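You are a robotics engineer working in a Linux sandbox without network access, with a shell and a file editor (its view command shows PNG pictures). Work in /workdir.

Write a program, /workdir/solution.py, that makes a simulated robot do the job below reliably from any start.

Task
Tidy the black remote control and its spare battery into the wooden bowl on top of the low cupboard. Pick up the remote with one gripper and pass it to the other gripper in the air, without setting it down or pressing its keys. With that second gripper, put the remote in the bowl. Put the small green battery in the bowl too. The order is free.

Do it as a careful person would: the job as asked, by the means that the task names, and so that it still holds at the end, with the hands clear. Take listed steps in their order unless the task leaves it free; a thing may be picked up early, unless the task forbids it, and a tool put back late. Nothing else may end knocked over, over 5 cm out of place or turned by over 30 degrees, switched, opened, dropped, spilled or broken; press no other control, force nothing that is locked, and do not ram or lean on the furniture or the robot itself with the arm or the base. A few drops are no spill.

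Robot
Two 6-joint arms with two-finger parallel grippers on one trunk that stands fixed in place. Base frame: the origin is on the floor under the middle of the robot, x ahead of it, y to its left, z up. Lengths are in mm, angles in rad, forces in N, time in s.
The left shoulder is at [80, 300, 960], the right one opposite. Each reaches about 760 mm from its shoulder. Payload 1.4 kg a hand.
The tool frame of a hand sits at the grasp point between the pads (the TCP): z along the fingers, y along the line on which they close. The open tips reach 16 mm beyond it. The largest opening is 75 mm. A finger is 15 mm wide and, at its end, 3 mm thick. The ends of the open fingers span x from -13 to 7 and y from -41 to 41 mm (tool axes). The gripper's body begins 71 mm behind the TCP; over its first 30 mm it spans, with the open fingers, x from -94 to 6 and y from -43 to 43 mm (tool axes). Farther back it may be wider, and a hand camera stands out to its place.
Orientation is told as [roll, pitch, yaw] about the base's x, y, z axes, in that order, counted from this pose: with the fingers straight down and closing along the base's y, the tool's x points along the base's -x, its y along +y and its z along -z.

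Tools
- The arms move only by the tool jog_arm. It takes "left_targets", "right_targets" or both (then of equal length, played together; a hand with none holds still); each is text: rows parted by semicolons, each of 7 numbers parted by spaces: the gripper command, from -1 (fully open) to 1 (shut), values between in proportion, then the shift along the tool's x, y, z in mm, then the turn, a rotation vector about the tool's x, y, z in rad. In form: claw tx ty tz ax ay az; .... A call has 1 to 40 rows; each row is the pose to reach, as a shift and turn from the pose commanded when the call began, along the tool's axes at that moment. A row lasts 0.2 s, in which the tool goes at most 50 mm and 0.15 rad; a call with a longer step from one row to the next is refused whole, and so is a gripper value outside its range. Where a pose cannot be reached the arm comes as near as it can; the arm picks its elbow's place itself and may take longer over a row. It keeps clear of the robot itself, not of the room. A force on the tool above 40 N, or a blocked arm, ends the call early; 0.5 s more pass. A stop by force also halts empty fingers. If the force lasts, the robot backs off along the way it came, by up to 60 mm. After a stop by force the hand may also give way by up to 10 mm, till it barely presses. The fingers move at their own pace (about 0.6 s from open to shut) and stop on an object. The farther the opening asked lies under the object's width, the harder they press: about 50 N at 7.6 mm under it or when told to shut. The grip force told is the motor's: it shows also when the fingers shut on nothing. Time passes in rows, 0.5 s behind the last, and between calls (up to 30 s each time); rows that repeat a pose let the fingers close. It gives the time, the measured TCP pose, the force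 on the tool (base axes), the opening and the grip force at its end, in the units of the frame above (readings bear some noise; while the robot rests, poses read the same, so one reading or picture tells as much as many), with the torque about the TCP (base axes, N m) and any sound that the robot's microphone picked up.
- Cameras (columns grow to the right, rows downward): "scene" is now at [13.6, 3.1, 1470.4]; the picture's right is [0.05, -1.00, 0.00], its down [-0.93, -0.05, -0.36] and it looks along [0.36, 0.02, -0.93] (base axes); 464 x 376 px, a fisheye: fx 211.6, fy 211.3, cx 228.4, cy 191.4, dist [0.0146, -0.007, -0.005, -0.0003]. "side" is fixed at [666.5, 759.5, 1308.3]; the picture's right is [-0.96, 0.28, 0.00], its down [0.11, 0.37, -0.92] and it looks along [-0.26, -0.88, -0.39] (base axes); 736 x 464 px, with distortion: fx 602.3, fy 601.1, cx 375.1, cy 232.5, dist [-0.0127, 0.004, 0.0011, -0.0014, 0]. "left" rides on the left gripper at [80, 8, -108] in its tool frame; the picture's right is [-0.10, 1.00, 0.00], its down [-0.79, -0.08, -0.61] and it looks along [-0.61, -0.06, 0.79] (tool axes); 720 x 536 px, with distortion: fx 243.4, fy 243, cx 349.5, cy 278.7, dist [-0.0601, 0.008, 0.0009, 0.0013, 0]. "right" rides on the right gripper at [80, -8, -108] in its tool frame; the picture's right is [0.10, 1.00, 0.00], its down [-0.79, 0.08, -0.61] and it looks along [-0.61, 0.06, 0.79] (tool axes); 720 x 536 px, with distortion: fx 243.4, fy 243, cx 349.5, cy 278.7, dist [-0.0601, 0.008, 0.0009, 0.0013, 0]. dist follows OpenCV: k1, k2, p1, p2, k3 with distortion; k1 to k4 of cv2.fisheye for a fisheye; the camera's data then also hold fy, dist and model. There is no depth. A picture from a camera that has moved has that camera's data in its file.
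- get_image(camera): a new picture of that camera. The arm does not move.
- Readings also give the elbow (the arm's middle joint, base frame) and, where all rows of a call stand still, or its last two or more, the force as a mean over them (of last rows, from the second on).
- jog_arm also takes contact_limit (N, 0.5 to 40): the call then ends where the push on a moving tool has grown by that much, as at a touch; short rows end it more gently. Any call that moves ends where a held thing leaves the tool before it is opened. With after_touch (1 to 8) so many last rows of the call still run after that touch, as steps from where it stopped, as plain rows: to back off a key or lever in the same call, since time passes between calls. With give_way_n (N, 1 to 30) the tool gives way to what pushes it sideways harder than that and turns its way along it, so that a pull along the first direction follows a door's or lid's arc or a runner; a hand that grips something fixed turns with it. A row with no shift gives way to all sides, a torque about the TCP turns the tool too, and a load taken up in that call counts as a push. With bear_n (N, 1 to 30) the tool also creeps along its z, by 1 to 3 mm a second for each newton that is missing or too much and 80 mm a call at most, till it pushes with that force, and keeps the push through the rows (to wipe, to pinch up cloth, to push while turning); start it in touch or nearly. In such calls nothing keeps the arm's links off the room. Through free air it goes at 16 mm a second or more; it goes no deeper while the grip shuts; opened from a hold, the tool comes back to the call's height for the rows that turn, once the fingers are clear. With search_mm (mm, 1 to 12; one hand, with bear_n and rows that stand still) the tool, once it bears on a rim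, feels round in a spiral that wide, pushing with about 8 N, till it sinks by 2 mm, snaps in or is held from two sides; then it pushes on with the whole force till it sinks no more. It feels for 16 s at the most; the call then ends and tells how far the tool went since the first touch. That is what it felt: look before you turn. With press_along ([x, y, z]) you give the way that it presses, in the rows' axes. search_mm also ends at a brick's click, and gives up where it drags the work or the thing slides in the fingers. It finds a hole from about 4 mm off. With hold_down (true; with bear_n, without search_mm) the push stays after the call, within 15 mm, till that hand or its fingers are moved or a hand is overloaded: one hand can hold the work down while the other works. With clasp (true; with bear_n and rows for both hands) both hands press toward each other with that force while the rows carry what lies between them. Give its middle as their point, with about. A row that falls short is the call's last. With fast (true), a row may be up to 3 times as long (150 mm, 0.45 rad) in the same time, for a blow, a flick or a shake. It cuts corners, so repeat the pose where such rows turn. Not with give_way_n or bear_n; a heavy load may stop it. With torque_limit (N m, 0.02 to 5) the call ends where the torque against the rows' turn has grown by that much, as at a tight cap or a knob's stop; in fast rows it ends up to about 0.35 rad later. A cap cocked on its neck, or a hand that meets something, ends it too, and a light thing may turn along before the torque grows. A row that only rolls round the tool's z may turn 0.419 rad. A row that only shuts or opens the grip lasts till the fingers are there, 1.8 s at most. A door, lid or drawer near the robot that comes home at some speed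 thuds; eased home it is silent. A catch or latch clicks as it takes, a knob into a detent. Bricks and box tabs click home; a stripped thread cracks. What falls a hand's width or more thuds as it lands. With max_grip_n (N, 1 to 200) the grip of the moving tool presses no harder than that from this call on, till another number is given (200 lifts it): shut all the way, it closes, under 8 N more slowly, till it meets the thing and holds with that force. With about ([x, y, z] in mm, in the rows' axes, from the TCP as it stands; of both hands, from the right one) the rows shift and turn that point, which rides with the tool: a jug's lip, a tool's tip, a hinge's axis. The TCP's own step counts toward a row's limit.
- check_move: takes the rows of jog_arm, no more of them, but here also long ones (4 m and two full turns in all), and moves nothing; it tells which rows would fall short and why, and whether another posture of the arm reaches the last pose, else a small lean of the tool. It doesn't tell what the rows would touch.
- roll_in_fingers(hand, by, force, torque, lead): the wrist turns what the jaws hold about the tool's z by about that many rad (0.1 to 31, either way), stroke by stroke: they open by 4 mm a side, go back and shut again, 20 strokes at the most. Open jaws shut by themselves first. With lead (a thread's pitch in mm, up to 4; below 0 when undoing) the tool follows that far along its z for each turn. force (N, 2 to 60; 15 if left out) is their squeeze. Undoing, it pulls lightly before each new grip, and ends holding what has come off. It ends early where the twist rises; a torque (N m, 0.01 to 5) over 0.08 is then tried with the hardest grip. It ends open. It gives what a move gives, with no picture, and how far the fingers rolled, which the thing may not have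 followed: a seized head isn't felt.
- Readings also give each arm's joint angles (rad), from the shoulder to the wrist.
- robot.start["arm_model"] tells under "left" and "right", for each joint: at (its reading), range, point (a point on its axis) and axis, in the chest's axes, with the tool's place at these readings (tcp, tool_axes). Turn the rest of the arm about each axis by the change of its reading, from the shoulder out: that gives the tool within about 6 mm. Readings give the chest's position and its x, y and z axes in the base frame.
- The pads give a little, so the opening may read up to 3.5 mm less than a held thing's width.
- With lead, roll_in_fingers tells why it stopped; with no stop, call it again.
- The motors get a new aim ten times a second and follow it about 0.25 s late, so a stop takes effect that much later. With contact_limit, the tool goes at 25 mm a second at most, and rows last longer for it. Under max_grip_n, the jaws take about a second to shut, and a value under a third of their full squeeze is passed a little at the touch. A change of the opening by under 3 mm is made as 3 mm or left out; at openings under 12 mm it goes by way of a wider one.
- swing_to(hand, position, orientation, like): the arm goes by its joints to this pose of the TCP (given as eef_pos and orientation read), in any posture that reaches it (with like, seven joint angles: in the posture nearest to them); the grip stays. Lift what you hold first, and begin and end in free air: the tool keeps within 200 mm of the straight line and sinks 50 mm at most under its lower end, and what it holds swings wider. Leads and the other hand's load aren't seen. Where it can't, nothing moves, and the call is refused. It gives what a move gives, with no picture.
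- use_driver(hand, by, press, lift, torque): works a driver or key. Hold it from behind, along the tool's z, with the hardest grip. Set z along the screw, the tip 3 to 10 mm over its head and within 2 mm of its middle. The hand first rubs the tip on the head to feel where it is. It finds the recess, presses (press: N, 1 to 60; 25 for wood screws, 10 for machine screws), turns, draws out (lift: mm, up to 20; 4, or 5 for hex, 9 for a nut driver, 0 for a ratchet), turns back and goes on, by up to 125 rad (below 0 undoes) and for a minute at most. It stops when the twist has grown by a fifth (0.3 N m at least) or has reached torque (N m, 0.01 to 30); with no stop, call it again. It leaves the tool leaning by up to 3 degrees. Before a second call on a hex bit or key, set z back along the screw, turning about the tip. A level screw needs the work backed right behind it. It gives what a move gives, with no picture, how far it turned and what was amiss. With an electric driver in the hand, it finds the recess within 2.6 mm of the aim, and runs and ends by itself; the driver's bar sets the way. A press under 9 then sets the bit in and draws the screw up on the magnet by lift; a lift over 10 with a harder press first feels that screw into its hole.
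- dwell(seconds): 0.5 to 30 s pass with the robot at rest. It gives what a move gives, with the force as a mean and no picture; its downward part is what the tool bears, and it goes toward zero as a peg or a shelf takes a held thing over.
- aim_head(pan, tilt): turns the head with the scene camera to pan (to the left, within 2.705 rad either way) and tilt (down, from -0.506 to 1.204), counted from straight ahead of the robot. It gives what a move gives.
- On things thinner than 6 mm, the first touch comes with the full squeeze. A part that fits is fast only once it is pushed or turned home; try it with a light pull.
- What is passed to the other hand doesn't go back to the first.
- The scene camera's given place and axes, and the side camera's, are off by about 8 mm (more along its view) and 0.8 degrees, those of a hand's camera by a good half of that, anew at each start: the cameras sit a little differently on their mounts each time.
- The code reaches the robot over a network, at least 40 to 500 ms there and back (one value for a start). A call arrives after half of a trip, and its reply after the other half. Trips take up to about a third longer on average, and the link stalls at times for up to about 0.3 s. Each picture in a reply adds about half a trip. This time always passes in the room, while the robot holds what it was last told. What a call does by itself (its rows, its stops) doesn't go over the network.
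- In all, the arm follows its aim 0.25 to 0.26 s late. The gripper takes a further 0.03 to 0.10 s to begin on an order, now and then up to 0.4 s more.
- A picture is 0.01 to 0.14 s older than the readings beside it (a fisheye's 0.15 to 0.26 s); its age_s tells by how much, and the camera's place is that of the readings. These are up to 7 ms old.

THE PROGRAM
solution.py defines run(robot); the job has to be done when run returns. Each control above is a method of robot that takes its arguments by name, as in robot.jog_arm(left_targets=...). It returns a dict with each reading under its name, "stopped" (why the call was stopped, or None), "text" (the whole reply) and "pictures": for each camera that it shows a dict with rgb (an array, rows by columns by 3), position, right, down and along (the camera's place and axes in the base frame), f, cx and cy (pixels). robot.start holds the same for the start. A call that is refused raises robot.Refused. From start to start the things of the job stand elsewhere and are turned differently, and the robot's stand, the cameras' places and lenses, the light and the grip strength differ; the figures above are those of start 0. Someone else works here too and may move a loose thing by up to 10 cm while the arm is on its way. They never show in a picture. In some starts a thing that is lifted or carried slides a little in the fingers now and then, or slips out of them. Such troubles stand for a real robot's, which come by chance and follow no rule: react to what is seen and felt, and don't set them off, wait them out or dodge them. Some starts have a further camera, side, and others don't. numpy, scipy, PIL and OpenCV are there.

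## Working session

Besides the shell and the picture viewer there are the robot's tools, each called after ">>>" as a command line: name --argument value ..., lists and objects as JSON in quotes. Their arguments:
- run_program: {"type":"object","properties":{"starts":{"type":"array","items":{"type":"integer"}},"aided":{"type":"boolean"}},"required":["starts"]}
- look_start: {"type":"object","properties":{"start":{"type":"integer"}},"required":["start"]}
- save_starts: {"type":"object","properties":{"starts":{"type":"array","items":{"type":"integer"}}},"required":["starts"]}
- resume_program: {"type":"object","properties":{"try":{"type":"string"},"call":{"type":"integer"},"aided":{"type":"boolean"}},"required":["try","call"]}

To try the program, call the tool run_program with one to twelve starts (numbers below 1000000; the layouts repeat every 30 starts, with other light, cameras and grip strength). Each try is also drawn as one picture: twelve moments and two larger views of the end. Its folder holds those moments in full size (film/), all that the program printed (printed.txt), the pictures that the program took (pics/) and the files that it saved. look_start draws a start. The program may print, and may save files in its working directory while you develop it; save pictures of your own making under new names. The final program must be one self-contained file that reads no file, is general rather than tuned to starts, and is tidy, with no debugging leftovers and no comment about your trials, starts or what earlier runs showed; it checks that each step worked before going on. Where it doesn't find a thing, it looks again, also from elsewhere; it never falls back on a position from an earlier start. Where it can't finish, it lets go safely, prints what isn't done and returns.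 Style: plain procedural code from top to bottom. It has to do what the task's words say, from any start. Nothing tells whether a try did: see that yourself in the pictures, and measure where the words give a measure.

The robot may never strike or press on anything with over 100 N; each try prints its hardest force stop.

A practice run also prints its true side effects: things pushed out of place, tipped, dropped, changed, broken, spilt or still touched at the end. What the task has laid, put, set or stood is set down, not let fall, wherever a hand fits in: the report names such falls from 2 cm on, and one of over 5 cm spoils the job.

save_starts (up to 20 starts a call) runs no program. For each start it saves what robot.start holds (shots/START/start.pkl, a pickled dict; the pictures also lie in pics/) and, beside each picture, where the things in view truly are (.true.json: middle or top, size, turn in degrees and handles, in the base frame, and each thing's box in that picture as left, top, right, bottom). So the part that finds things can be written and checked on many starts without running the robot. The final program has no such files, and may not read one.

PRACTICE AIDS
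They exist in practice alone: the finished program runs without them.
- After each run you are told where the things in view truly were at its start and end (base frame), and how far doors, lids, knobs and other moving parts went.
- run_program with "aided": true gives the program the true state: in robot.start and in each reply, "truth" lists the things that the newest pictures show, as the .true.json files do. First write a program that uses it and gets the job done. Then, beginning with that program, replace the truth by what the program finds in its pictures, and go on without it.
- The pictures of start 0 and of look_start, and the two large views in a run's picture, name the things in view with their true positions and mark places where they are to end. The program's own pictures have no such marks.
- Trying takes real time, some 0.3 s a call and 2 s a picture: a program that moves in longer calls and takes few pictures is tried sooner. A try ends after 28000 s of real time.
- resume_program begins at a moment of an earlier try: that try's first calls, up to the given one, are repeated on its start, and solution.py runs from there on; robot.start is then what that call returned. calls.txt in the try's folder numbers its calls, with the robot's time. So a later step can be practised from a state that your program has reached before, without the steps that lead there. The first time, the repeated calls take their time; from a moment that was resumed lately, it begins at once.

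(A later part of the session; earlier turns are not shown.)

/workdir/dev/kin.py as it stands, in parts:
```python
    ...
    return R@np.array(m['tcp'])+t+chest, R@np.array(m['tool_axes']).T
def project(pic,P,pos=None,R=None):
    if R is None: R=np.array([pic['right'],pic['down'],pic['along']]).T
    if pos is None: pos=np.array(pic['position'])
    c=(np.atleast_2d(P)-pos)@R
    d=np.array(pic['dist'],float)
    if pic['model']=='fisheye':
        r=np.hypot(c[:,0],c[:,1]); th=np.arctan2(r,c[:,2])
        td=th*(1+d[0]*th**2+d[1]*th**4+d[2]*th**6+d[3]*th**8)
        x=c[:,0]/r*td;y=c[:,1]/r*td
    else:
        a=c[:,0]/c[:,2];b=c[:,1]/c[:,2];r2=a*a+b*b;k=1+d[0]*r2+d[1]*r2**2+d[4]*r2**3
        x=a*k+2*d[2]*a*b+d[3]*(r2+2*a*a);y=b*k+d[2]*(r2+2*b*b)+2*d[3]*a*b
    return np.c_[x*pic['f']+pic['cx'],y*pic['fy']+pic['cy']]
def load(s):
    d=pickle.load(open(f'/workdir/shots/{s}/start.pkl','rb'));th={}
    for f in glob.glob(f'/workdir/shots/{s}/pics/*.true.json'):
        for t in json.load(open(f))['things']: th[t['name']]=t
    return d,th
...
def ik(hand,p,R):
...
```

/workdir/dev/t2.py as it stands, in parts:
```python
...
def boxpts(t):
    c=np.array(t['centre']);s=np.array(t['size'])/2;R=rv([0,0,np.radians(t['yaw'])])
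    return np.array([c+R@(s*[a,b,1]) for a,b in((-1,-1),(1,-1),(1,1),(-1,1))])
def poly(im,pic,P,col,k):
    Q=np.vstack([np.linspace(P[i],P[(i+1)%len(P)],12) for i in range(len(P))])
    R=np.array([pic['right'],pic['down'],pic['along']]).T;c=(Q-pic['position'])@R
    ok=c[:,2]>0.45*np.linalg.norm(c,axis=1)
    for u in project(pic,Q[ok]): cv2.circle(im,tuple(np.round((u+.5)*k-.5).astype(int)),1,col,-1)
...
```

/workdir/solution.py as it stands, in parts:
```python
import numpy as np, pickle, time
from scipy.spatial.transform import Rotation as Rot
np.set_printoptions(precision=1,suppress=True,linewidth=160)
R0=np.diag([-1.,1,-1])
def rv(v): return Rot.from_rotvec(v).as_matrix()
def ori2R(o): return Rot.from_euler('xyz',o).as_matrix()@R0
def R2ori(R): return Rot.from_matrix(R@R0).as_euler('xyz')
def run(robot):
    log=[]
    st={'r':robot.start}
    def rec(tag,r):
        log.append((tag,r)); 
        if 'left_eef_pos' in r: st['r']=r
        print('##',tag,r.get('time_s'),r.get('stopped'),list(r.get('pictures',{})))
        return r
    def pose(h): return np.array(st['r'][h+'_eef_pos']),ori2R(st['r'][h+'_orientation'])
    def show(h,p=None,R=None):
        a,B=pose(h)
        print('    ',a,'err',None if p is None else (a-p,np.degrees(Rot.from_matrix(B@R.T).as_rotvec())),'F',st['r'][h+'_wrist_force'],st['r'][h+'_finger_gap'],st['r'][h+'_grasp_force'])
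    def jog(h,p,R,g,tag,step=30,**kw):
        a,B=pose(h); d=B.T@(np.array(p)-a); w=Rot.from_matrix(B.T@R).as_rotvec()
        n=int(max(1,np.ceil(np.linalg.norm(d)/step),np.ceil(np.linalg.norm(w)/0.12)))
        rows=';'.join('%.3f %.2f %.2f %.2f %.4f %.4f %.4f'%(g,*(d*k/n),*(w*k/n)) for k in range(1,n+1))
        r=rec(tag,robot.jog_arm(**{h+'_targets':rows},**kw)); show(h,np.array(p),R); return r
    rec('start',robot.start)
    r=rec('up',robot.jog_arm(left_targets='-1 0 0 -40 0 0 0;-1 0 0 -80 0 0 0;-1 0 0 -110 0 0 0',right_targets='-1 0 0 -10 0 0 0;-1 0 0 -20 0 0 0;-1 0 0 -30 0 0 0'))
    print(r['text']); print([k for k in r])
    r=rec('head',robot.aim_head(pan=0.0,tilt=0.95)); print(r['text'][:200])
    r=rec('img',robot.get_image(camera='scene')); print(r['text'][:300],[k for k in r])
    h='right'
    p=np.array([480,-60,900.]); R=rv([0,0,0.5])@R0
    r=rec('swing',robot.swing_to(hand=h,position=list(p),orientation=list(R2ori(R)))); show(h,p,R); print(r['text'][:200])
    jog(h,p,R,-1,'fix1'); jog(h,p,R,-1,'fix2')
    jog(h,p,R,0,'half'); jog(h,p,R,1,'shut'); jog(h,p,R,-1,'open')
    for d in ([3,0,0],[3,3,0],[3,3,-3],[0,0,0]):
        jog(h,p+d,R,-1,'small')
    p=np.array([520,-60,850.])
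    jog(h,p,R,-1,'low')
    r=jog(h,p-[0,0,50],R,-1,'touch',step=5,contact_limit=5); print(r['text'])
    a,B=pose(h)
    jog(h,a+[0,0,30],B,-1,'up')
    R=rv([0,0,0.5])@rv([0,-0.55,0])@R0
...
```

```bash
cd /workdir; python3 - <<'E'
s=open('solution.py').read()
i=s.index("    rec('start'")
s=s[:i]+'''    def pic(*cams):
        for c in cams:
            r=robot.get_image(camera=c); log.append(('pic',c,r,st['r']))
    rec('start',robot.start)
    r=rec('up',robot.jog_arm(left_targets='-1 0 0 -40 0 0 0;-1 0 0 -80 0 0 0;-1 0 0 -110 0 0 0',right_targets='-1 0 0 -10 0 0 0;-1 0 0 -20 0 0 0;-1 0 0 -30 0 0 0'))
    r=rec('head',robot.aim_head(pan=0.0,tilt=0.95))
    pic('scene')
    h='right'
    p=np.array([430,-100,900.]); R=rv([0,0,0.5])@R0
    r=rec('swing',robot.swing_to(hand=h,position=p.tolist(),orientation=R2ori(R).tolist())); show(h,p,R)
    jog(h,p,R,-1,'fix1'); jog(h,p,R,-1,'fix2'); pic('right','side')
    jog(h,p,R,0,'half'); pic('right'); jog(h,p,R,1,'shut'); pic('right','side'); jog(h,p,R,-1,'open')
    for d in ([3,0,0],[3,3,0],[3,3,-3],[0,0,0]):
        jog(h,p+d,R,-1,'small')
    p=np.array([430,-53,850.]); R=rv([0,0,2.18-np.pi+1.57])@R0
    R=rv([0,0,0.61-1.57])@R0
    jog(h,p,R,-1,'low'); jog(h,p,R,-1,'low');pic('right','side')
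    r=jog(h,p-[0,0,50],R,-1,'touch',step=5,contact_limit=5); pic('right','side')
    a,B=pose(h)
    jog(h,a+[0,0,40],B,-1,'up')
    R=rv([0,0,0.5])@rv([0,-0.6,0])@R0
    p=np.array([570,-30,860.])
    jog(h,p,R,-1,'tilt');jog(h,p,R,-1,'tilt');pic('right')
    r=jog(h,p-[0,0,60],R,-1,'touch',step=5,contact_limit=3); pic('right','side')
    a,B=pose(h)
    jog(h,a+[0,0,60],B,-1,'up')
    r=robot.check_move(right_targets='-1 0 0 300 0 0 0'); print(r['text'])
    h='left'
    R=rv([0,0,-0.3])@rv([0,-0.2,0])@R0
    p=np.array([486,170,950.])
    jog(h,p+[-80,30,20],R,-1,'bowl');jog(h,p,R,-1,'bowl');jog(h,p,R,-1,'bowl');pic('left','side')
    jog(h,p,R,1,'shut');pic('left')
    pickle.dump(log,open('log.pkl','wb'))
'''
open('solution.py','w').write(s)
E
```

```text
(no output)
```

>>> run_program --starts '[15]' --aided true

```text
start 15: the program ran to its end; ended at 43 s after 41 calls; force stops 0; side effects: none; picture: runs/004_start15/film.png
truly, at the start (base frame, mm): remote control middle [486.0, -204.0, 809.0], turned 15.0 degrees; wooden salad bowl middle [486.0, 170.0, 855.0], turned 168.0 degrees; rechargeable battery middle [433.0, -53.0, 807.0], turned 35.0 degrees; remote control volume down key middle [495.0, -239.0, 820.0], slid to -0.0 (shut 0.0, open 2.0); remote control volume up key middle [487.0, -206.0, 820.0], slid to -0.0 (shut 0.0, open 2.0); remote control channel key middle [478.0, -173.0, 820.0], slid to -0.0 (shut 0.0, open 2.0); remote control power key middle [469.0, -140.0, 820.0], slid to -0.0 (shut 0.0, open 2.0); left games cupboard drawer middle [493.0, 325.0, 671.0], slid to 0.0 (shut 0.0, open 300.0); right games cupboard drawer middle [493.0, -125.0, 671.0], slid to 0.0 (shut 0.0, open 300.0); slate coaster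 middle [662.0, 398.0, 809.0], turned -93.0 degrees
truly, at the end (base frame, mm): remote control middle [486.0, -204.0, 809.0], turned 15.0 degrees; wooden salad bowl middle [486.0, 170.0, 855.0], turned 168.0 degrees; rechargeable battery middle [433.0, -53.0, 807.0], turned 35.0 degrees; remote control power key middle [469.0, -140.0, 820.0], slid to -0.0 (shut 0.0, open 2.0); remote control channel key middle [478.0, -173.0, 820.0], slid to -0.0 (shut 0.0, open 2.0); remote control volume up key middle [487.0, -206.0, 820.0], slid to -0.0 (shut 0.0, open 2.0); remote control volume down key middle [495.0, -239.0, 820.0], slid to -0.0 (shut 0.0, open 2.0); right games cupboard drawer middle [493.0, -125.0, 671.0], slid to 0.0 (shut 0.0, open 300.0); left games cupboard drawer middle [493.0, 325.0, 671.0], slid to 0.0 (shut 0.0, open 300.0); slate coaster middle [662.0, 398.0, 809.0], turned -93.0 degrees; slate coaster middle [661.0, 401.0, 803.0], turned -90.0 degrees; lounge blind slat 29 middle [915.0, 201.0, 956.0], turned to -22.0 degrees (shut -75.0, open 75.0); lounge blind slat 28 middle [915.0, 201.0, 1000.0], turned to -22.0 degrees (shut -75.0, open 75.0); lounge blind slat 27 middle [915.0, 201.0, 1044.0], turned to -22.0 degrees (shut -75.0, open 75.0); film disc middle [715.0, 511.0, 801.0], turned -180.0 degrees; lounge blind slat 26 middle [915.0, 201.0, 1088.0], turned to -22.0 degrees (shut -75.0, open 75.0)
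truly, parts that move: remote control volume down key slides from 0 (shut) to 2 (open) mm: -0 at the start, -0 to -0 on the way, -0 at the end; remote control volume up key slides from 0 (shut) to 2 (open) mm: -0 at the start, -0 to -0 on the way, -0 at the end; remote control channel key slides from 0 (shut) to 2 (open) mm: -0 at the start, -0 to -0 on the way, -0 at the end; remote control power key slides from 0 (shut) to 2 (open) mm: -0 at the start, -0 to -0 on the way, -0 at the end; left games cupboard drawer slides from 0 (shut) to 300 (open) mm: 0 at the start, 0 to 0 on the way, 0 at the end; right games cupboard drawer slides from 0 (shut) to 300 (open) mm: 0 at the start, 0 to 0 on the way, 0 at the end; lounge blind slat 29 turns from -75 (shut) to 75 (open) degrees: -22 at the start, -22 to -22 on the way, -22 at the end; lounge blind slat 28 turns from -75 (shut) to 75 (open) degrees: -22 at the start, -22 to -22 on the way, -22 at the end
0.2])) F [-3.0, -1.4, -1.8] 75.0 0.0
## small 15.0 None []
     [434.6 -96.9 907.9] err (array([1.6, 0.1, 7.9]), array([ 0.4, -1. ,  0.1])) F [-7.0, -4.0, -1.4] 75.0 0.0
## small 16.0 None []
     [434.7 -97.8 898.9] err (array([ 1.7, -0.8,  1.9]), array([ 0.1, -0.2, -0.2])) F [5.8, 2.9, 1.7] 75.0 0.1
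## small 17.0 None []
     [ 428.9 -100.3  892.8] err (array([-1.1, -0.3, -7.2]), array([-0.6,  1.2,  0.2])) F [3.3, 1.0, 1.2] 75.0 0.0
## low 20.4 None []
     [427.7 -53.6 847.3] err (array([-2.3, -0.6, -2.7]), array([0.1, 0.2, 0.2])) F [6.9, 2.6, 0.8] 75.0 0.0
## low 21.4 None []
     [428.2 -53.9 848.7] err (array([-1.8, -0.9, -1.3]), array([0. , 0.2, 0.2])) F [-4.0, -2.4, -2.3] 75.0 0.2
## touch 23.7 stopped in row 3 (right hand): the force on the tool changed by as much as was asked; the commanded pose now lies on the row's line, as far along as the tool got []
     [429.9 -52.8 848.4] err (array([-0.1,  0.2, 48.4]), array([ 0.3, -0.1, -0. ])) F [-2.5, -0.7, 0.0] 75.0 0.2
## up 26.1 None []
     [428.5 -52.7 880.8] err (array([-1.4,  0.1, -7.6]), array([-0.4,  0.5,  0.1])) F [-0.3, -0.8, -2.9] 75.0 0.0
## tilt 29.5 None []
     [571.7 -27.1 876.6] err (array([ 1.7,  2.9, 16.6]), array([ 0.7, -1.4, -0.3])) F [-5.4, -2.7, -0.2] 75.0 0.0
## tilt 30.7 None []
     [570.8 -28.9 859.3] err (array([ 0.8,  1.1, -0.7]), array([-0.2, -0.1, -0.1])) F [-10.0, -4.4, -0.3] 75.0 0.1
## touch 32.4 stopped in row 2 (right hand): the force on the tool changed by as much as was asked; the commanded pose now lies on the row's line, as far along as the tool got []
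     [569.9 -29.2 858.9] err (array([-0.1,  0.8, 58.9]), array([-0.3,  0.2, -0.1])) F [-1.9, -0.7, -0.4] 75.0 0.1
## up 34.8 None []
     [571.3 -30.2 923. ] err (array([ 1.4, -1. ,  4.1]), array([ 0.1, -0.1, -0.1])) F [-13.7, -6.6, -3.5] 75.0 0.0
right hand would fall short: row 1 (row 1: the arm is stretched; short by 224.0 mm and 0.0 rad; no clear posture reaches the last pose from here)
## bowl 37.0 None []
     [402.4 201.9 970.9] err (array([-3.6,  1.9,  0.9]), array([0. , 0.2, 0.4])) F [-7.5, 2.3, -3.7] 75.0 0.2
## bowl 38.6 None []
     [486.9 169.7 951.7] err (array([ 0.9, -0.3,  1.7]), array([-0.2, -0.3, -0.4])) F [-12.9, 3.3, -4.1] 75.0 0.0
## bowl 39.6 None []
     [487.2 168.8 951.3] err (array([ 1.2, -1.2,  1.3]), array([ 0. , -0.4, -0.1])) F [-6.8, 2.9, -2.2] 75.0 0.1
## shut 42.1 None []
     [486.8 169.4 949.7] err (array([ 0.8, -0.6, -0.3]), array([-0. , -0.1,  0.1])) F [5.9, -2.0, 3.2] 0.0 40.7
```

```bash
cd /workdir; ls runs/004_start15 runs/004_start15/pics | tr '\n' ' '; head -24 runs/004_start15/printed.txt; cat runs/004_start15/calls.txt | head -8 | cut -c1-200
```

```text
runs/004_start15: calls.txt film film.png log.pkl pics printed.txt solution.py  runs/004_start15/pics: 000_left.json 000_left.png 000_right.json 000_right.png 000_scene.json 000_scene.png 000_side.json 000_side.png 003_scene.json 003_scene.png 007_right.json 007_right.png 008_side.json 008_side.png 011_right.json 011_right.png 013_right.json 013_right.png 014_side.json 014_side.png 024_right.json 024_right.png 025_side.json 025_side.png 027_right.json 027_right.png 028_side.json 028_side.png 033_right.json 033_right.png 036_right.json 036_right.png 037_side.json 037_side.png 044_left.json 044_left.png 045_side.json 045_side.png 047_left.json 047_left.png ## start 0.0 None ['scene',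 'right', 'left', 'side']
## up 1.3 None []
## head 2.7 None []
## swing 4.6 None []
     [429.6 -98.3 903.5] err (array([-0.4,  1.7,  3.5]), array([ 0.4, -0.8,  0.1])) F [-9.4, -5.7, -1.9] 75.0 0.0
## fix1 5.6 None []
     [ 429.8 -101.4  899.1] err (array([-0.2, -1.4, -0.9]), array([-0.2,  0.4, -0.1])) F [-2.9, -1.8, -0.5] 75.0 0.1
## fix2 6.7 None []
     [ 430.8 -100.6  899.8] err (array([ 0.8, -0.6, -0.2]), array([-0. ,  0.3,  0.1])) F [-1.7, 0.2, 0.4] 75.0 0.1
## half 9.0 None []
     [ 430.1 -100.2  897.8] err (array([ 0.1, -0.2, -2.2]), array([-0. ,  0.3,  0.1])) F [2.5, 0.9, 0.5] 38.1 0.0
## shut 11.0 None []
     [ 429.5 -100.   897.2] err (array([-0.5,  0. , -2.8]), array([-0.2,  0.4, -0.1])) F [4.3, 1.5, 0.6] 0.0 44.6
## open 12.9 None []
     [ 430.3 -100.2  897. ] err (array([ 0.3, -0.2, -3. ]), array([-0.2,  0.1, -0.1])) F [10.4, 5.5, 1.7] 75.0 0.0
## small 13.9 None []
     [432.2 -99.4 901.8] err (array([-0.8,  0.6,  1.8]), array([-0. , -0.2, -0.2])) F [-3.0, -1.4, -1.8] 75.0 0.0
## small 15.0 None []
     [434.6 -96.9 907.9] err (array([1.6, 0.1, 7.9]), array([ 0.4, -1. ,  0.1])) F [-7.0, -4.0, -1.4] 75.0 0.0
## small 16.0 None []
     [434.7 -97.8 898.9] err (array([ 1.7, -0.8,  1.9]), array([ 0.1, -0.2, -0.2])) F [5.8, 2.9, 1.7] 75.0 0.1
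## small 17.0 None []
     [ 428.9 -100.3  892.8] err (array([-1.1, -0.3, -7.2]), array([-0.6,  1.2,  0.2])) F [3.3, 1.0, 1.2] 75.0 0.0
## low 20.4 None []
1 1.3 s jog_arm
2 2.7 s aim_head
3 3.1 s get_image
4 4.6 s swing_to
5 5.6 s jog_arm
6 6.7 s jog_arm
7 6.9 s get_image
8 7.4 s get_image
```

```bash
cd /workdir; python3 - <<'E'
k=open('dev/kin.py').read()
head='''import numpy as np, pickle, time
from scipy.spatial.transform import Rotation as Rot
np.set_printoptions(precision=1,suppress=True,linewidth=200)
R0=np.diag([-1.,1,-1])
def rv(v): return Rot.from_rotvec(v).as_matrix()
def ori2R(o): return Rot.from_euler('xyz',o).as_matrix()@R0
def R2ori(R): return Rot.from_matrix(R@R0).as_euler('xyz')
'''+k[k.index('def fk'):k.index('def project')]+k[k.index('def ik'):]
open('dev/head.py','w').write(head)
open('solution.py','w').write(head+'''
def run(robot):
    log=[]
    cmd={}
    def rec(tag,h,r):
        qc=ik(h,*cmd[h])[0]; q=np.array(r[h+'_joint angles'])
        log.append((tag,h,cmd[h],qc,r))
        print(tag,h,r['time_s'],r['stopped'],'dp',np.array(r[h+'_eef_pos'])-cmd[h][0],'dq',1000*(q-qc)[[0,1,3,4,5,6]],'F',r[h+'_wrist_force'])
    def jog(h,p,R,tag,step=30,hold=0,**kw):
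        a,B=cmd[h]; d=B.T@(np.array(p)-a); w=Rot.from_matrix(B.T@R).as_rotvec()
        n=int(max(1,np.ceil(np.linalg.norm(d)/step),np.ceil(np.linalg.norm(w)/0.12)))
        rows=';'.join('%.3f %.2f %.2f %.2f %.4f %.4f %.4f'%(-1,*(d*k/n),*(w*k/n)) for k in list(range(1,n+1))+[n]*hold)
        r=robot.jog_arm(**{h+'_targets':rows},**kw); cmd[h]=(np.array(p),R); rec(tag,h,r)
    robot.jog_arm(left_targets='-1 0 0 -40 0 0 0;-1 0 0 -80 0 0 0;-1 0 0 -110 0 0 0',right_targets='-1 0 0 -10 0 0 0;-1 0 0 -20 0 0 0;-1 0 0 -30 0 0 0')
    rng=np.random.default_rng(0)
    for h,p0,R in (('right',np.array([480,-150,920.]),rv([0,0,0.35])@rv([0,-0.4,0])@R0),('left',np.array([380,300,990.]),rv([0,-0.3,0])@R0)):
        r=robot.swing_to(hand=h,position=p0.tolist(),orientation=R2ori(R).tolist()); cmd[h]=(p0,R); rec('swing',h,r)
        rec('dwell',h,robot.dwell(seconds=2))
        for k in range(4): jog(h,p0,R,'still')
        for k in range(1,9): jog(h,p0+[0,0,2*k],R,'up2')
        for k in range(7,-9,-1): jog(h,p0+[0,0,2*k],R,'dn2')
        for step in (40,5):
            for k in range(8):
                jog(h,p0+rng.uniform(-25,25,3),rv(rng.normal(0,0.05,3))@R,'rnd%d'%step,step=step)
            rec('dwell',h,robot.dwell(seconds=1))
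    pickle.dump(log,open('log.pkl','wb'))
''')
E
```

```text
(no output)
```

>>> run_program --starts '[15]' --aided true

```text
start 15: the program ran to its end; ended at 132 s after 97 calls; force stops 0; side effects: none; picture: runs/005_start15/film.png
truly, at the start (base frame, mm): remote control middle [486.0, -204.0, 809.0], turned 15.0 degrees; wooden salad bowl middle [486.0, 170.0, 855.0], turned 168.0 degrees; rechargeable battery middle [433.0, -53.0, 807.0], turned 35.0 degrees; remote control volume down key middle [495.0, -239.0, 820.0], slid to -0.0 (shut 0.0, open 2.0); remote control volume up key middle [487.0, -206.0, 820.0], slid to -0.0 (shut 0.0, open 2.0); remote control channel key middle [478.0, -173.0, 820.0], slid to -0.0 (shut 0.0, open 2.0); remote control power key middle [469.0, -140.0, 820.0], slid to -0.0 (shut 0.0, open 2.0); left games cupboard drawer middle [493.0, 325.0, 671.0], slid to 0.0 (shut 0.0, open 300.0); right games cupboard drawer middle [493.0, -125.0, 671.0], slid to 0.0 (shut 0.0, open 300.0); slate coaster middle [662.0, 398.0, 809.0], turned -93.0 degrees
truly, at the end (base frame, mm): remote control middle [486.0, -204.0, 809.0], turned 15.0 degrees; wooden salad bowl middle [486.0, 170.0, 855.0], turned 168.0 degrees; rechargeable battery middle [433.0, -53.0, 807.0], turned 35.0 degrees; remote control power key middle [469.0, -140.0, 820.0], slid to -0.0 (shut 0.0, open 2.0); remote control channel key middle [478.0, -173.0, 820.0], slid to -0.0 (shut 0.0, open 2.0); remote control volume up key middle [487.0, -206.0, 820.0], slid to -0.0 (shut 0.0, open 2.0); remote control volume down key middle [495.0, -239.0, 820.0], slid to -0.0 (shut 0.0, open 2.0); right games cupboard drawer middle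 [493.0, -125.0, 671.0], slid to 0.0 (shut 0.0, open 300.0); left games cupboard drawer middle [493.0, 325.0, 671.0], slid to 0.0 (shut 0.0, open 300.0); slate coaster middle [662.0, 398.0, 809.0], turned -93.0 degrees; film disc middle [715.0, 511.0, 801.0], turned -180.0 degrees
truly, parts that move: remote control volume down key slides from 0 (shut) to 2 (open) mm: -0 at the start, -0 to -0 on the way, -0 at the end; remote control volume up key slides from 0 (shut) to 2 (open) mm: -0 at the start, -0 to -0 on the way, -0 at the end; remote control channel key slides from 0 (shut) to 2 (open) mm: -0 at the start, -0 to -0 on the way, -0 at the end; remote control power key slides from 0 (shut) to 2 (open) mm: -0 at the start, -0 to -0 on the way, -0 at the end; left games cupboard drawer slides from 0 (shut) to 300 (open) mm: 0 at the start, 0 to 0 on the way, 0 at the end; right games cupboard drawer slides from 0 (shut) to 300 (open) mm: 0 at the start, 0 to 0 on the way, 0 at the end
 -12.6  10.6   2.2   2. ] F [0.3, -0.8, 0.8]
dn2 left 92.0 None dp [ 0.5 -0.2  1. ] dq [  2.    7.6 -13.8  11.6   2.2   2. ] F [3.1, 0.0, 3.0]
dn2 left 93.0 None dp [ 0.6 -0.1  1.1] dq [  2.    7.7 -12.8  10.5   2.2   2. ] F [3.3, -1.2, 2.3]
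dn2 left 94.1 None dp [ 1.  -0.1  1.3] dq [  2.    7.8 -11.8   9.5   2.2   2. ] F [2.1, 0.2, 2.4]
dn2 left 95.2 None dp [ 0.2  0.  -0.2] dq [ 2.   7.8 -7.8  9.4  2.2  2. ] F [2.5, 0.1, 1.5]
dn2 left 96.2 None dp [ 0.2  0.  -0.2] dq [ 2.   7.7 -8.6  8.3  2.2  2. ] F [2.1, 0.1, 1.0]
dn2 left 97.2 None dp [ 0.4  0.  -0.1] dq [ 2.   7.6 -7.5  6.2  2.2  2. ] F [3.1, -0.2, 2.0]
dn2 left 98.3 None dp [-0.2  0.6 -0.8] dq [ 0.   7.5 -5.2  7.2  2.2  0. ] F [3.1, -0.5, 1.2]
rnd40 left 99.5 None dp [ 0.2  0.7 -4.8] dq [ 0.7 12.9  3.2  0.2  5.5  3.8] F [0.4, -1.8, -2.8]
rnd40 left 100.8 None dp [-2.3  3.1  0.9] dq [ -7.1 -12.3  12.2  -2.    3.   -9.8] F [-6.5, -0.8, -3.8]
rnd40 left 102.0 None dp [2.  2.  2.3] dq [ -9.1   5.8 -16.2   6.3  -7.5  -9.9] F [3.7, 1.1, 2.8]
rnd40 left 103.2 None dp [-2.6  2.2  0.7] dq [ -2.9 -13.6  12.6  -2.7   6.1  -7.4] F [-6.7, 0.1, -3.4]
rnd40 left 104.5 None dp [ 0.5 -1.1 -0.5] dq [ 1.5  6.3 -5.2  3.6 -3.   6.5] F [2.6, -0.4, 2.5]
rnd40 left 105.7 None dp [-0.7  3.1  4.6] dq [-6.4 -8.7 -8.1 10.2  4.6 -9.7] F [-0.3, 0.4, 1.5]
rnd40 left 106.7 None dp [-3.3 -0.  -0.1] dq [ -0.2 -16.   18.7  -6.4  -0.9  -1.8] F [-6.3, -0.3, -4.1]
rnd40 left 107.9 None dp [-2.   1.6 -0.4] dq [ -2.4 -10.6  14.9  -7.2   2.   -7.2] F [-4.3, -1.6, -2.6]
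dwell left 109.7 None dp [-1.9  1.6 -0.4] dq [ -2.4 -10.6  14.9  -7.2   2.   -7.2] F [-4.4, -0.1, -0.8]
rnd5 left 112.5 None dp [ 0.6 -2.1 -1.3] dq [  2.8  13.1 -10.9  10.2  -6.2   6.3] F [4.3, -1.5, 1.1]
rnd5 left 114.7 None dp [ 3.   0.4 -0.5] dq [ 0.2  7.3 -5.3 -4.9  1.5 -4.8] F [3.6, 1.7, 1.9]
rnd5 left 118.2 None dp [-1.7  0.9 -0. ] dq [ -4.2 -12.1  13.5  -7.1  -8.2  -7.2] F [-3.1, 1.2, -2.6]
rnd5 left 121.0 None dp [ 0.3 -0.2 -1.1] dq [  2.9  12.7 -11.1   9.6   6.4   2. ] F [4.3, -0.5, 2.6]
rnd5 left 123.4 None dp [-3.2  0.7  0.3] dq [ -5.5 -11.   11.4   0.8  -9.6  -7.3] F [-6.9, 2.2, -2.7]
rnd5 left 125.2 None dp [-0.8  0.5 -5.5] dq [ 0.1 14.7  3.6  2.1  3.   3. ] F [2.2, -0.1, -1.5]
rnd5 left 127.6 None dp [-0.1  0.9 -2.1] dq [-3.9  7.7 -1.5  3.2 -3.  -6.1] F [4.1, 0.9, 2.4]
rnd5 left 130.4 None dp [-1.3 -1.1 -0.5] dq [ 4.8 -6.3  8.8 -4.4  3.1  4.6] F [-7.0, -1.8, -4.1]
dwell left 132.2 None dp [-0.9 -1.  -0.6] dq [ 4.8 -2.3  4.8 -2.4  3.1  4.6] F [-3.2, -1.6, -2.4]
```

```bash
cd /workdir; head -48 runs/005_start15/printed.txt | sed 's/ None//; s/ right//; s/  */ /g'
```

```text
swing 2.6 dp [-1.7 0.9 1.5] dq [ 4.4 -10.3 11.9 -6.2 5.1 1.8] F [-10.0, -2.7, -2.4]
dwell 5.4 dp [-1.4 1.3 1.7] dq [ 4.4 -10.3 9.9 -6.2 3.1 1.8] F [-4.8, -1.6, -0.9]
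still 6.4 dp [-1.4 1.3 1.8] dq [ 4.4 -10.3 9.9 -6.2 3.1 1.8] F [-4.6, -1.0, -1.0]
still 7.5 dp [-1.3 1.3 1.8] dq [ 4.4 -10.3 9.9 -6.2 3.1 1.8] F [-3.6, -0.9, -1.0]
still 8.5 dp [-1.3 1.3 1.8] dq [ 4.4 -10.3 9.9 -6.2 3.1 1.8] F [-3.5, -2.1, -1.6]
still 9.5 dp [-1.2 1.3 1.9] dq [ 4.4 -10.3 9.9 -6.2 3.1 1.8] F [-4.6, -1.2, -1.1]
up2 10.6 dp [-0.2 1.3 1.9] dq [ 4.4 -8.2 4.2 -4.7 3.1 1.8] F [-5.2, -0.7, -1.8]
up2 11.5 dp [0. 1. 1.2] dq [ 3.4 -7.1 6.7 -7.2 3.1 1.8] F [-2.4, 0.2, -1.5]
up2 12.7 dp [-0.2 1.1 1.2] dq [ 3.4 -6.2 4.2 -3.7 3.1 1.8] F [-4.2, -1.5, -0.4]
up2 13.7 dp [0.1 0.9 1.2] dq [ 3.4 -5.2 2.8 -4.2 3.1 1.8] F [-4.4, -0.8, -0.8]
up2 14.7 dp [0.1 1.1 0.9] dq [ 3.4 -4.4 2.5 -4.8 3.1 1.8] F [-4.0, -0.9, -0.9]
up2 15.7 dp [-0.1 0.9 0.1] dq [ 3.4 -3.6 5.3 -7.3 3.1 1.8] F [-4.3, -1.5, -2.0]
up2 16.7 dp [-0.6 1. -0.9] dq [ 3.4 -2.8 5.2 -5.9 3.1 1.8] F [-7.9, -2.8, -2.3]
up2 17.8 dp [-0.8 0.9 -1.5] dq [ 3.4 -2.2 7.1 -6.6 3.1 1.8] F [-3.4, -1.7, -1.6]
dn2 18.8 dp [-0.8 1.1 0.4] dq [ 3.4 -2.8 0.2 1.1 3.1 1.8] F [-3.1, -0.6, -0.7]
dn2 19.8 dp [-0.6 0.9 2.4] dq [ 3.4 -3.6 -6.7 6.7 3.1 1.8] F [0.9, -0.4, 0.6]
dn2 20.9 dp [0.6 1.3 4.6] dq [ 3.4 -4.4 -11.5 11.2 3.1 1.8] F [-0.1, 1.1, 1.6]
dn2 21.9 dp [0.5 1.2 5. ] dq [ 3.4 -5.2 -13.2 11.8 3.1 1.8] F [0.1, 0.8, 1.9]
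dn2 22.9 dp [0.2 0.9 4.7] dq [ 3.4 -6.2 -10.8 12.3 3.1 1.8] F [4.0, 1.8, 2.3]
dn2 23.9 dp [0.5 1.2 5.1] dq [ 3.4 -5.1 -10.3 10.8 3.1 1.8] F [0.3, 1.0, 1.7]
dn2 24.9 dp [0.5 1. 6.5] dq [ 3.4 -6.2 -15.8 13.3 3.1 1.8] F [0.7, 0.6, 1.3]
dn2 26.0 dp [-0.3 0.9 5.6] dq [ 3.4 -7.3 -9.1 13.8 3.1 1.8] F [-0.4, 0.9, 1.4]
dn2 27.0 dp [-0.9 0.7 4.7] dq [ 3.4 -8.4 -5.4 10.2 3.1 1.8] F [0.3, 0.6, 1.1]
dn2 28.1 dp [-0.4 0.3 5. ] dq [ 3.4 -9.6 -4.6 8.7 3.1 1.8] F [1.4, -0.2, 2.4]
dn2 29.1 dp [0. 0.7 6.4] dq [ 3.4 -10.9 -6.8 9.1 3.1 1.8] F [-0.5, 0.6, 2.1]
dn2 30.2 dp [0.5 0.9 6.7] dq [ 3.4 -10.2 -9.9 9.4 3.1 1.8] F [-0.2, 0.0, 1.9]
dn2 31.2 dp [0. 0.3 6.2] dq [ 1.4 -9.6 -6.8 8.8 3.1 1.8] F [-4.0, -1.4, 2.0]
dn2 32.2 dp [0.3 0.8 6.9] dq [ 3.4 -11. -7.8 9.2 3.1 1.8] F [0.5, -0.5, 1.9]
dn2 33.3 dp [-0.2 0.9 6.3] dq [ 3.4 -12.5 -3.6 7.5 3.1 1.8] F [0.2, 0.6, 2.2]
dn2 34.3 dp [0. 0.6 6.6] dq [ 3.4 -13. -7.4 9.8 3.1 1.8] F [-0.8, 0.1, 1.5]
rnd40 35.3 dp [0.7 1.8 5.7] dq [ 6.2 -4.3 -16.8 16. 8.4 4. ] F [-0.3, 0.6, 1.8]
rnd40 36.3 dp [-0.2 -0.9 1.7] dq [ -4.2 -12.2 14.5 -12.2 -8.8 -5.5] F [-6.7, -3.2, -1.9]
rnd40 37.3 dp [-1. 1.6 -0.3] dq [ 4.4 -2.8 7.7 -4.7 6.7 8.6] F [-5.8, -1.7, -2.9]
rnd40 38.5 dp [ 1.3 -1.3 -3.8] dq [-0.3 14.7 -8. 2.8 8.4 1.7] F [9.3, 3.2, -0.7]
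rnd40 39.8 dp [-0.9 -0.2 1. ] dq [ -1. -11.2 14.1 -8. -4.5 8.8] F [-8.3, -3.8, -1.8]
rnd40 41.0 dp [-0.2 2.1 7.3] dq [ 5.5 -12.5 -6.4 8. 5.2 6.5] F [3.3, 2.5, 2.3]
rnd40 42.2 dp [ 1.4 -0.6 -1.7] dq [ -0.7 11.3 -12.7 6.5 8. 2.3] F [5.8, 0.5, 0.2]
rnd40 43.5 dp [-0.7 3.2 2.8] dq [ 5.3 -13.6 12.1 -10.6 -1.9 7.5] F [-4.2, -0.4, -0.3]
dwell 45.2 dp [-0.6 3.2 2.9] dq [ 5.3 -13.6 10.1 -10.6 -1.9 7.5] F [-4.9, -0.8, -2.0]
rnd5 47.9 dp [ 0.5 -0.6 -4.4] dq [-2.4 16.7 -7.9 5.7 -1.6 -7.6] F [4.2, 2.0, 0.4]
rnd5 50.6 dp [-1.3 0.5 -3.8] dq [ 3.9 10. -4.1 6.7 5.8 1.9] F [7.4, 2.6, 2.0]
rnd5 52.2 dp [-1. -2. 2.4] dq [ -4.4 -15.2 14.5 -6.5 -1.1 3.3] F [-5.8, -2.9, -1.4]
rnd5 54.8 dp [-0.5 -0.2 2.3] dq [ -1.6 -12.6 11.9 -8. -2.2 -1.1] F [-4.2, -3.0, -1.2]
rnd5 56.2 dp [-1.1 0.9 3. ] dq [ 5.1 -14.4 12.9 -9. 4.5 -7. ] F [-8.8, -1.5, -1.7]
rnd5 58.6 dp [-2.1 1.5 -5.5] dq [ 7.7 13.9 -4.4 10.7 9.3 5. ] F [-0.4, 0.5, -1.4]
rnd5 60.9 dp [ 1.2 -1. -3.8] dq [-5.7 10.6 -4. -0.9 -4.5 5.3] F [7.5, 2.3, 0.9]
rnd5 63.5 dp [ 0.3 -0.7 6.2] dq [ -1.9 -13.3 -2.1 4.6 -1.6 -4.6] F [3.6, 1.0, 1.9]
dwell 65.3 dp [ 0.3 -0.9 5.9] dq [ -1.9 -13.3 -2.1 4.6 -1.6 -4.6] F [-0.1, -0.5, 0.8]
```

```bash
cd /workdir/dev; cat > t4.py <<'E'
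from kin import *
exec(open('t2.py').read().split('ims=[]')[0])
log=pickle.load(open('../runs/004_start15/log.pkl','rb'))
d,th=load(15)
P=[l for l in log if l[0]=='pic']
ims=[]
for _,cam,r,st in P:
    if cam not in('left','right'):continue
    pic=r['pictures'][cam];im=pic['rgb'][:,:,::-1].copy();k=1
    for n in('remote control','rechargeable battery'): poly(im,pic,boxpts(th[n]),(0,255,255),k)
    b=np.array(th['wooden salad bowl']['centre']);a=np.linspace(0,2*np.pi,20)[:-1]
    poly(im,pic,np.c_[b[0]+110*np.cos(a),b[1]+110*np.sin(a),a*0+910],(255,0,255),k)
    ims.append(im)
ims=[ims[i] for i in(0,2,3,5,7,8)]
cv2.imwrite('a.png',cv2.resize(np.vstack([np.hstack(ims[:3]),np.hstack(ims[3:])]),None,fx=.85,fy=.85,interpolation=cv2.INTER_AREA))
E
python3 t4.py
```

```text
(no output)
```

View /workdir/dev/a.png

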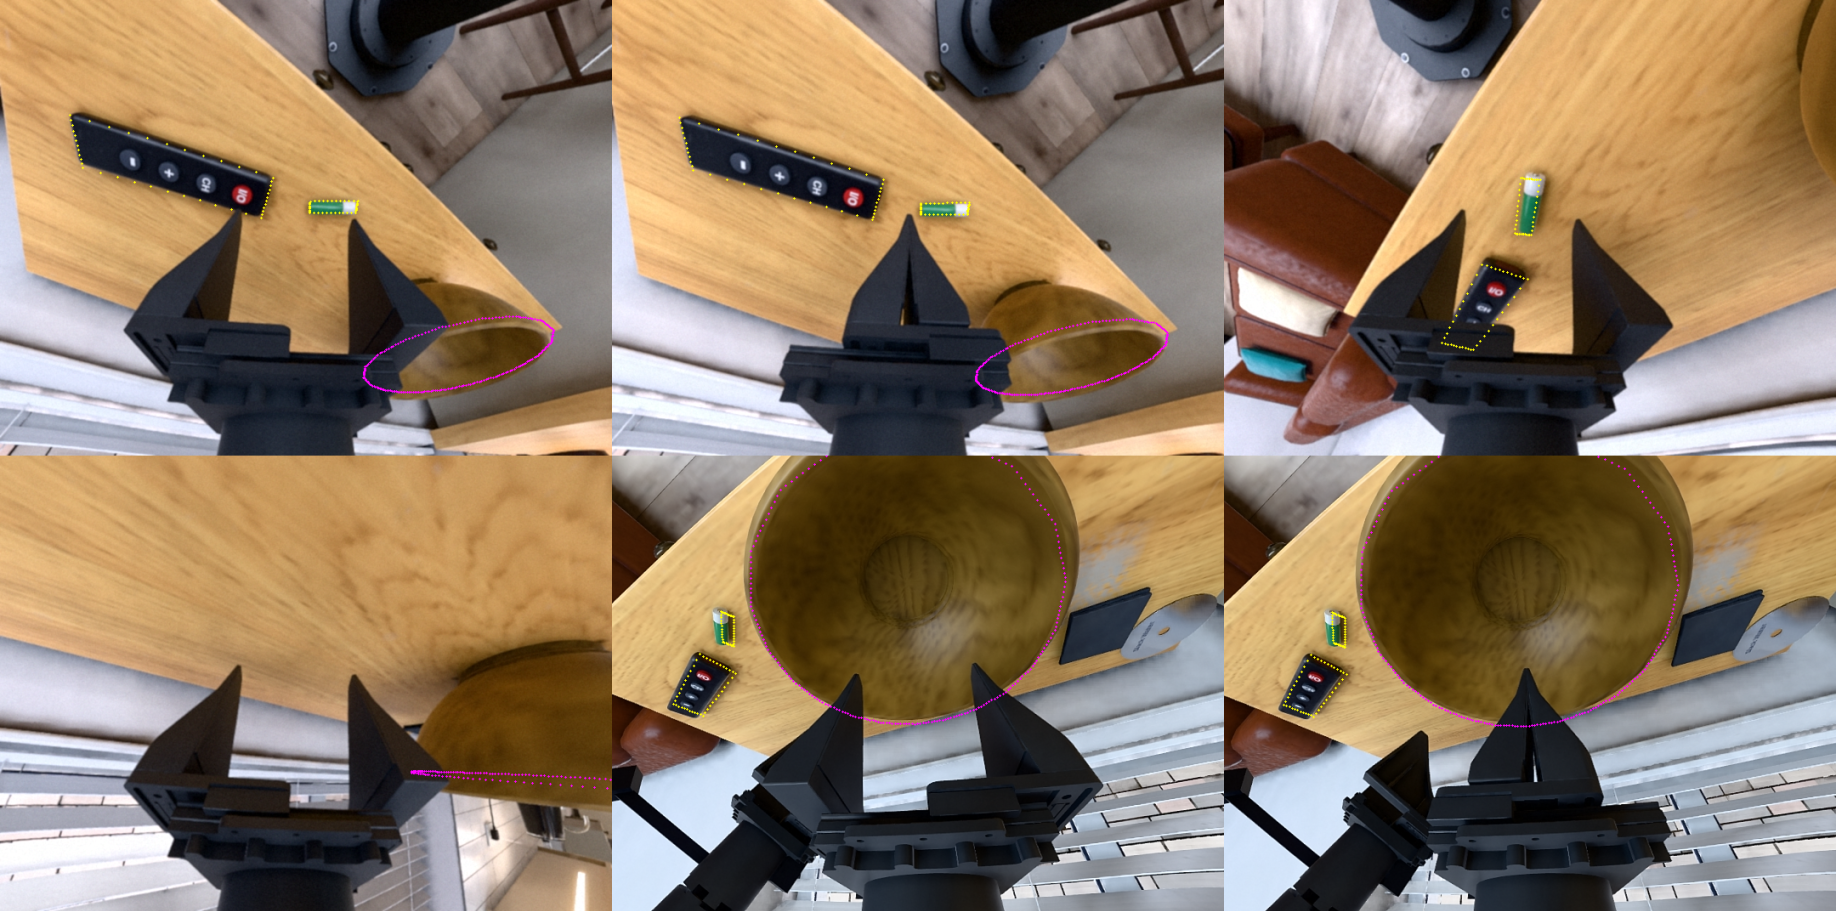

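```bash
cd /workdir/dev; cat > t5.py <<'E'
from kin import *
ims=[]
for n in('024_right','013_right'):
    im=cv2.imread(f'../runs/004_start15/pics/{n}.png')
    x0,y0,x1,y1=(130,230,550,536) if n[1]=='2' else (230,230,450,536)
    im=(255*(im[y0:y1,x0:x1]/255.)**0.5).astype(np.uint8)
    k=3;im=cv2.resize(im,None,fx=k,fy=k,interpolation=cv2.INTER_CUBIC)
    for x in range(x0+10,x1,20): cv2.putText(im,str(x),((x-x0)*k-12,12),0,0.35,(0,0,0),1);cv2.line(im,((x-x0)*k+1,14),((x-x0)*k+1,22),(0,0,0))
    for y in range(y0+10,y1,20): cv2.putText(im,str(y),(0,(y-y0)*k+4),0,0.35,(255,0,0),1)
    ims.append(im)
cv2.imwrite('a.png',np.hstack(ims))
E
python3 t5.py
```

```text
(no output)
```

View /workdir/dev/a.png

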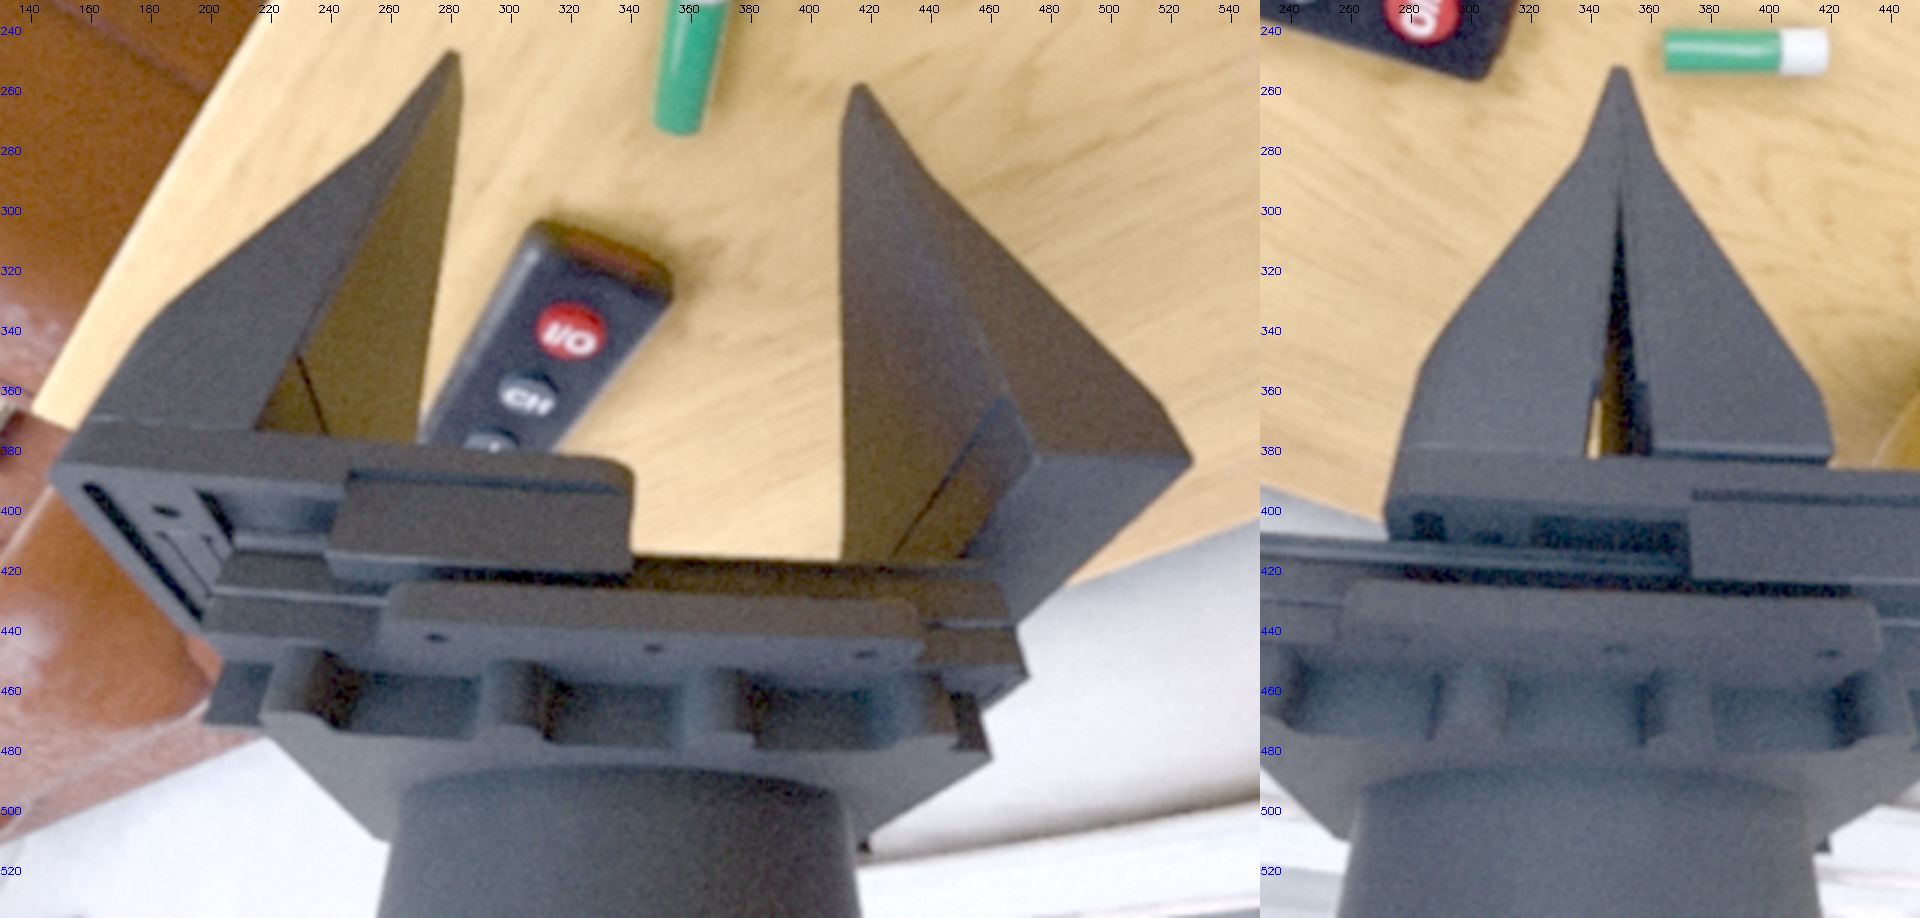

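```bash
cd /workdir/dev; cat >> kin.py <<'E'
def rays(pic,uv):
    uv=np.asarray(uv,float).reshape(-1,1,2)
    K=np.array([[pic['f'],0,pic['cx']],[0,pic['fy'],pic['cy']],[0,0,1]])
    if pic['model']=='fisheye': n=cv2.fisheye.undistortPoints(uv,K,np.array(pic['dist'],float))
    else: n=cv2.undistortPointsIter(uv,K,np.array(pic['dist'],float),None,None,(3,30,1e-6))
    n=np.c_[n.reshape(-1,2),np.ones(len(uv))]
    return n/np.linalg.norm(n,axis=1)[:,None]
def mount(pic,st,h):
    R=ori2R(st[h+'_orientation']);p=np.array(st[h+'_eef_pos'])
    return R.T@(pic['position']-p),R.T@np.array([pic['right'],pic['down'],pic['along']]).T
E
cat > t6.py <<'E'
from kin import *
np.set_printoptions(precision=3,suppress=True,linewidth=150)
for s in (0,15,23):
  d,th=load(s)
  for h in('left','right'): print(s,h,mount(d['pictures'][h],d,h)[0],mount(d['pictures'][h],d,h)[1].T.ravel())
d,th=load(15);pic=d['pictures']['right'];c,M=mount(pic,d,'right')
for sy,o,cl in ((-1,(280,246),(347.5,252)),(-1,(255,276),(336,282)),(-1,(177,340),(284,351)),(-1,(147,387),(271,400)),(1,(416,257.5),(351,252)),(1,(440,288),(363,282)),(1,(517,364),(416,361)),(1,(527,383),(421,379)),(1,(474,383),(361,380)),(-1,(215,372),(339,382))):
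    a,b=rays(pic,[o,cl])@M.T
    t=np.linalg.lstsq(np.c_[a,-b],[0,sy*37.5,0],rcond=None)[0]
    print(sy,c+t[0]*a,c+t[1]*b)
E
python3 t6.py
```

```text
0 left [  80.511    7.696 -106.519] [-0.099  0.995 -0.    -0.788 -0.078 -0.611 -0.608 -0.06   0.792]
0 right [  79.77    -6.939 -108.174] [ 0.096  0.995  0.001 -0.788  0.077 -0.611 -0.609  0.058  0.791]
15 left [  79.459    8.245 -106.799] [-0.096  0.995  0.    -0.787 -0.076 -0.612 -0.609 -0.059  0.791]
15 right [  79.545   -8.539 -107.958] [ 0.098  0.995  0.001 -0.787  0.079 -0.612 -0.609  0.06   0.791]
23 left [  79.322    7.806 -106.953] [-0.097  0.995 -0.002 -0.788 -0.077 -0.611 -0.608 -0.058  0.792]
23 right [  79.669   -8.46  -107.963] [ 0.098  0.995 -0.001 -0.788  0.077 -0.611 -0.608  0.061  0.792]
-1 [  8.64  -40.241   8.673] [ 8.443 -2.743  8.552]
-1 [  8.513 -45.43  -19.343] [  8.623  -7.93  -19.255]
-1 [  7.225 -61.677 -56.577] [  6.71  -24.199 -57.325]
-1 [  6.203 -62.189 -73.406] [  5.862 -24.707 -74.159]
1 [ 8.121 36.766  9.568] [ 8.046 -0.733  9.522]
1 [  9.251  42.206 -18.44 ] [  9.239   4.706 -18.45 ]
1 [  9.982  58.542 -59.892] [  9.734  21.047 -60.259]
1 [  9.004  59.061 -66.659] [  9.092  21.562 -66.509]
1 [  8.911  39.544 -67.139] [  8.663   2.051 -67.577]
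-1 [ 10.098 -42.401 -68.916] [  9.876  -4.907 -69.316]
```

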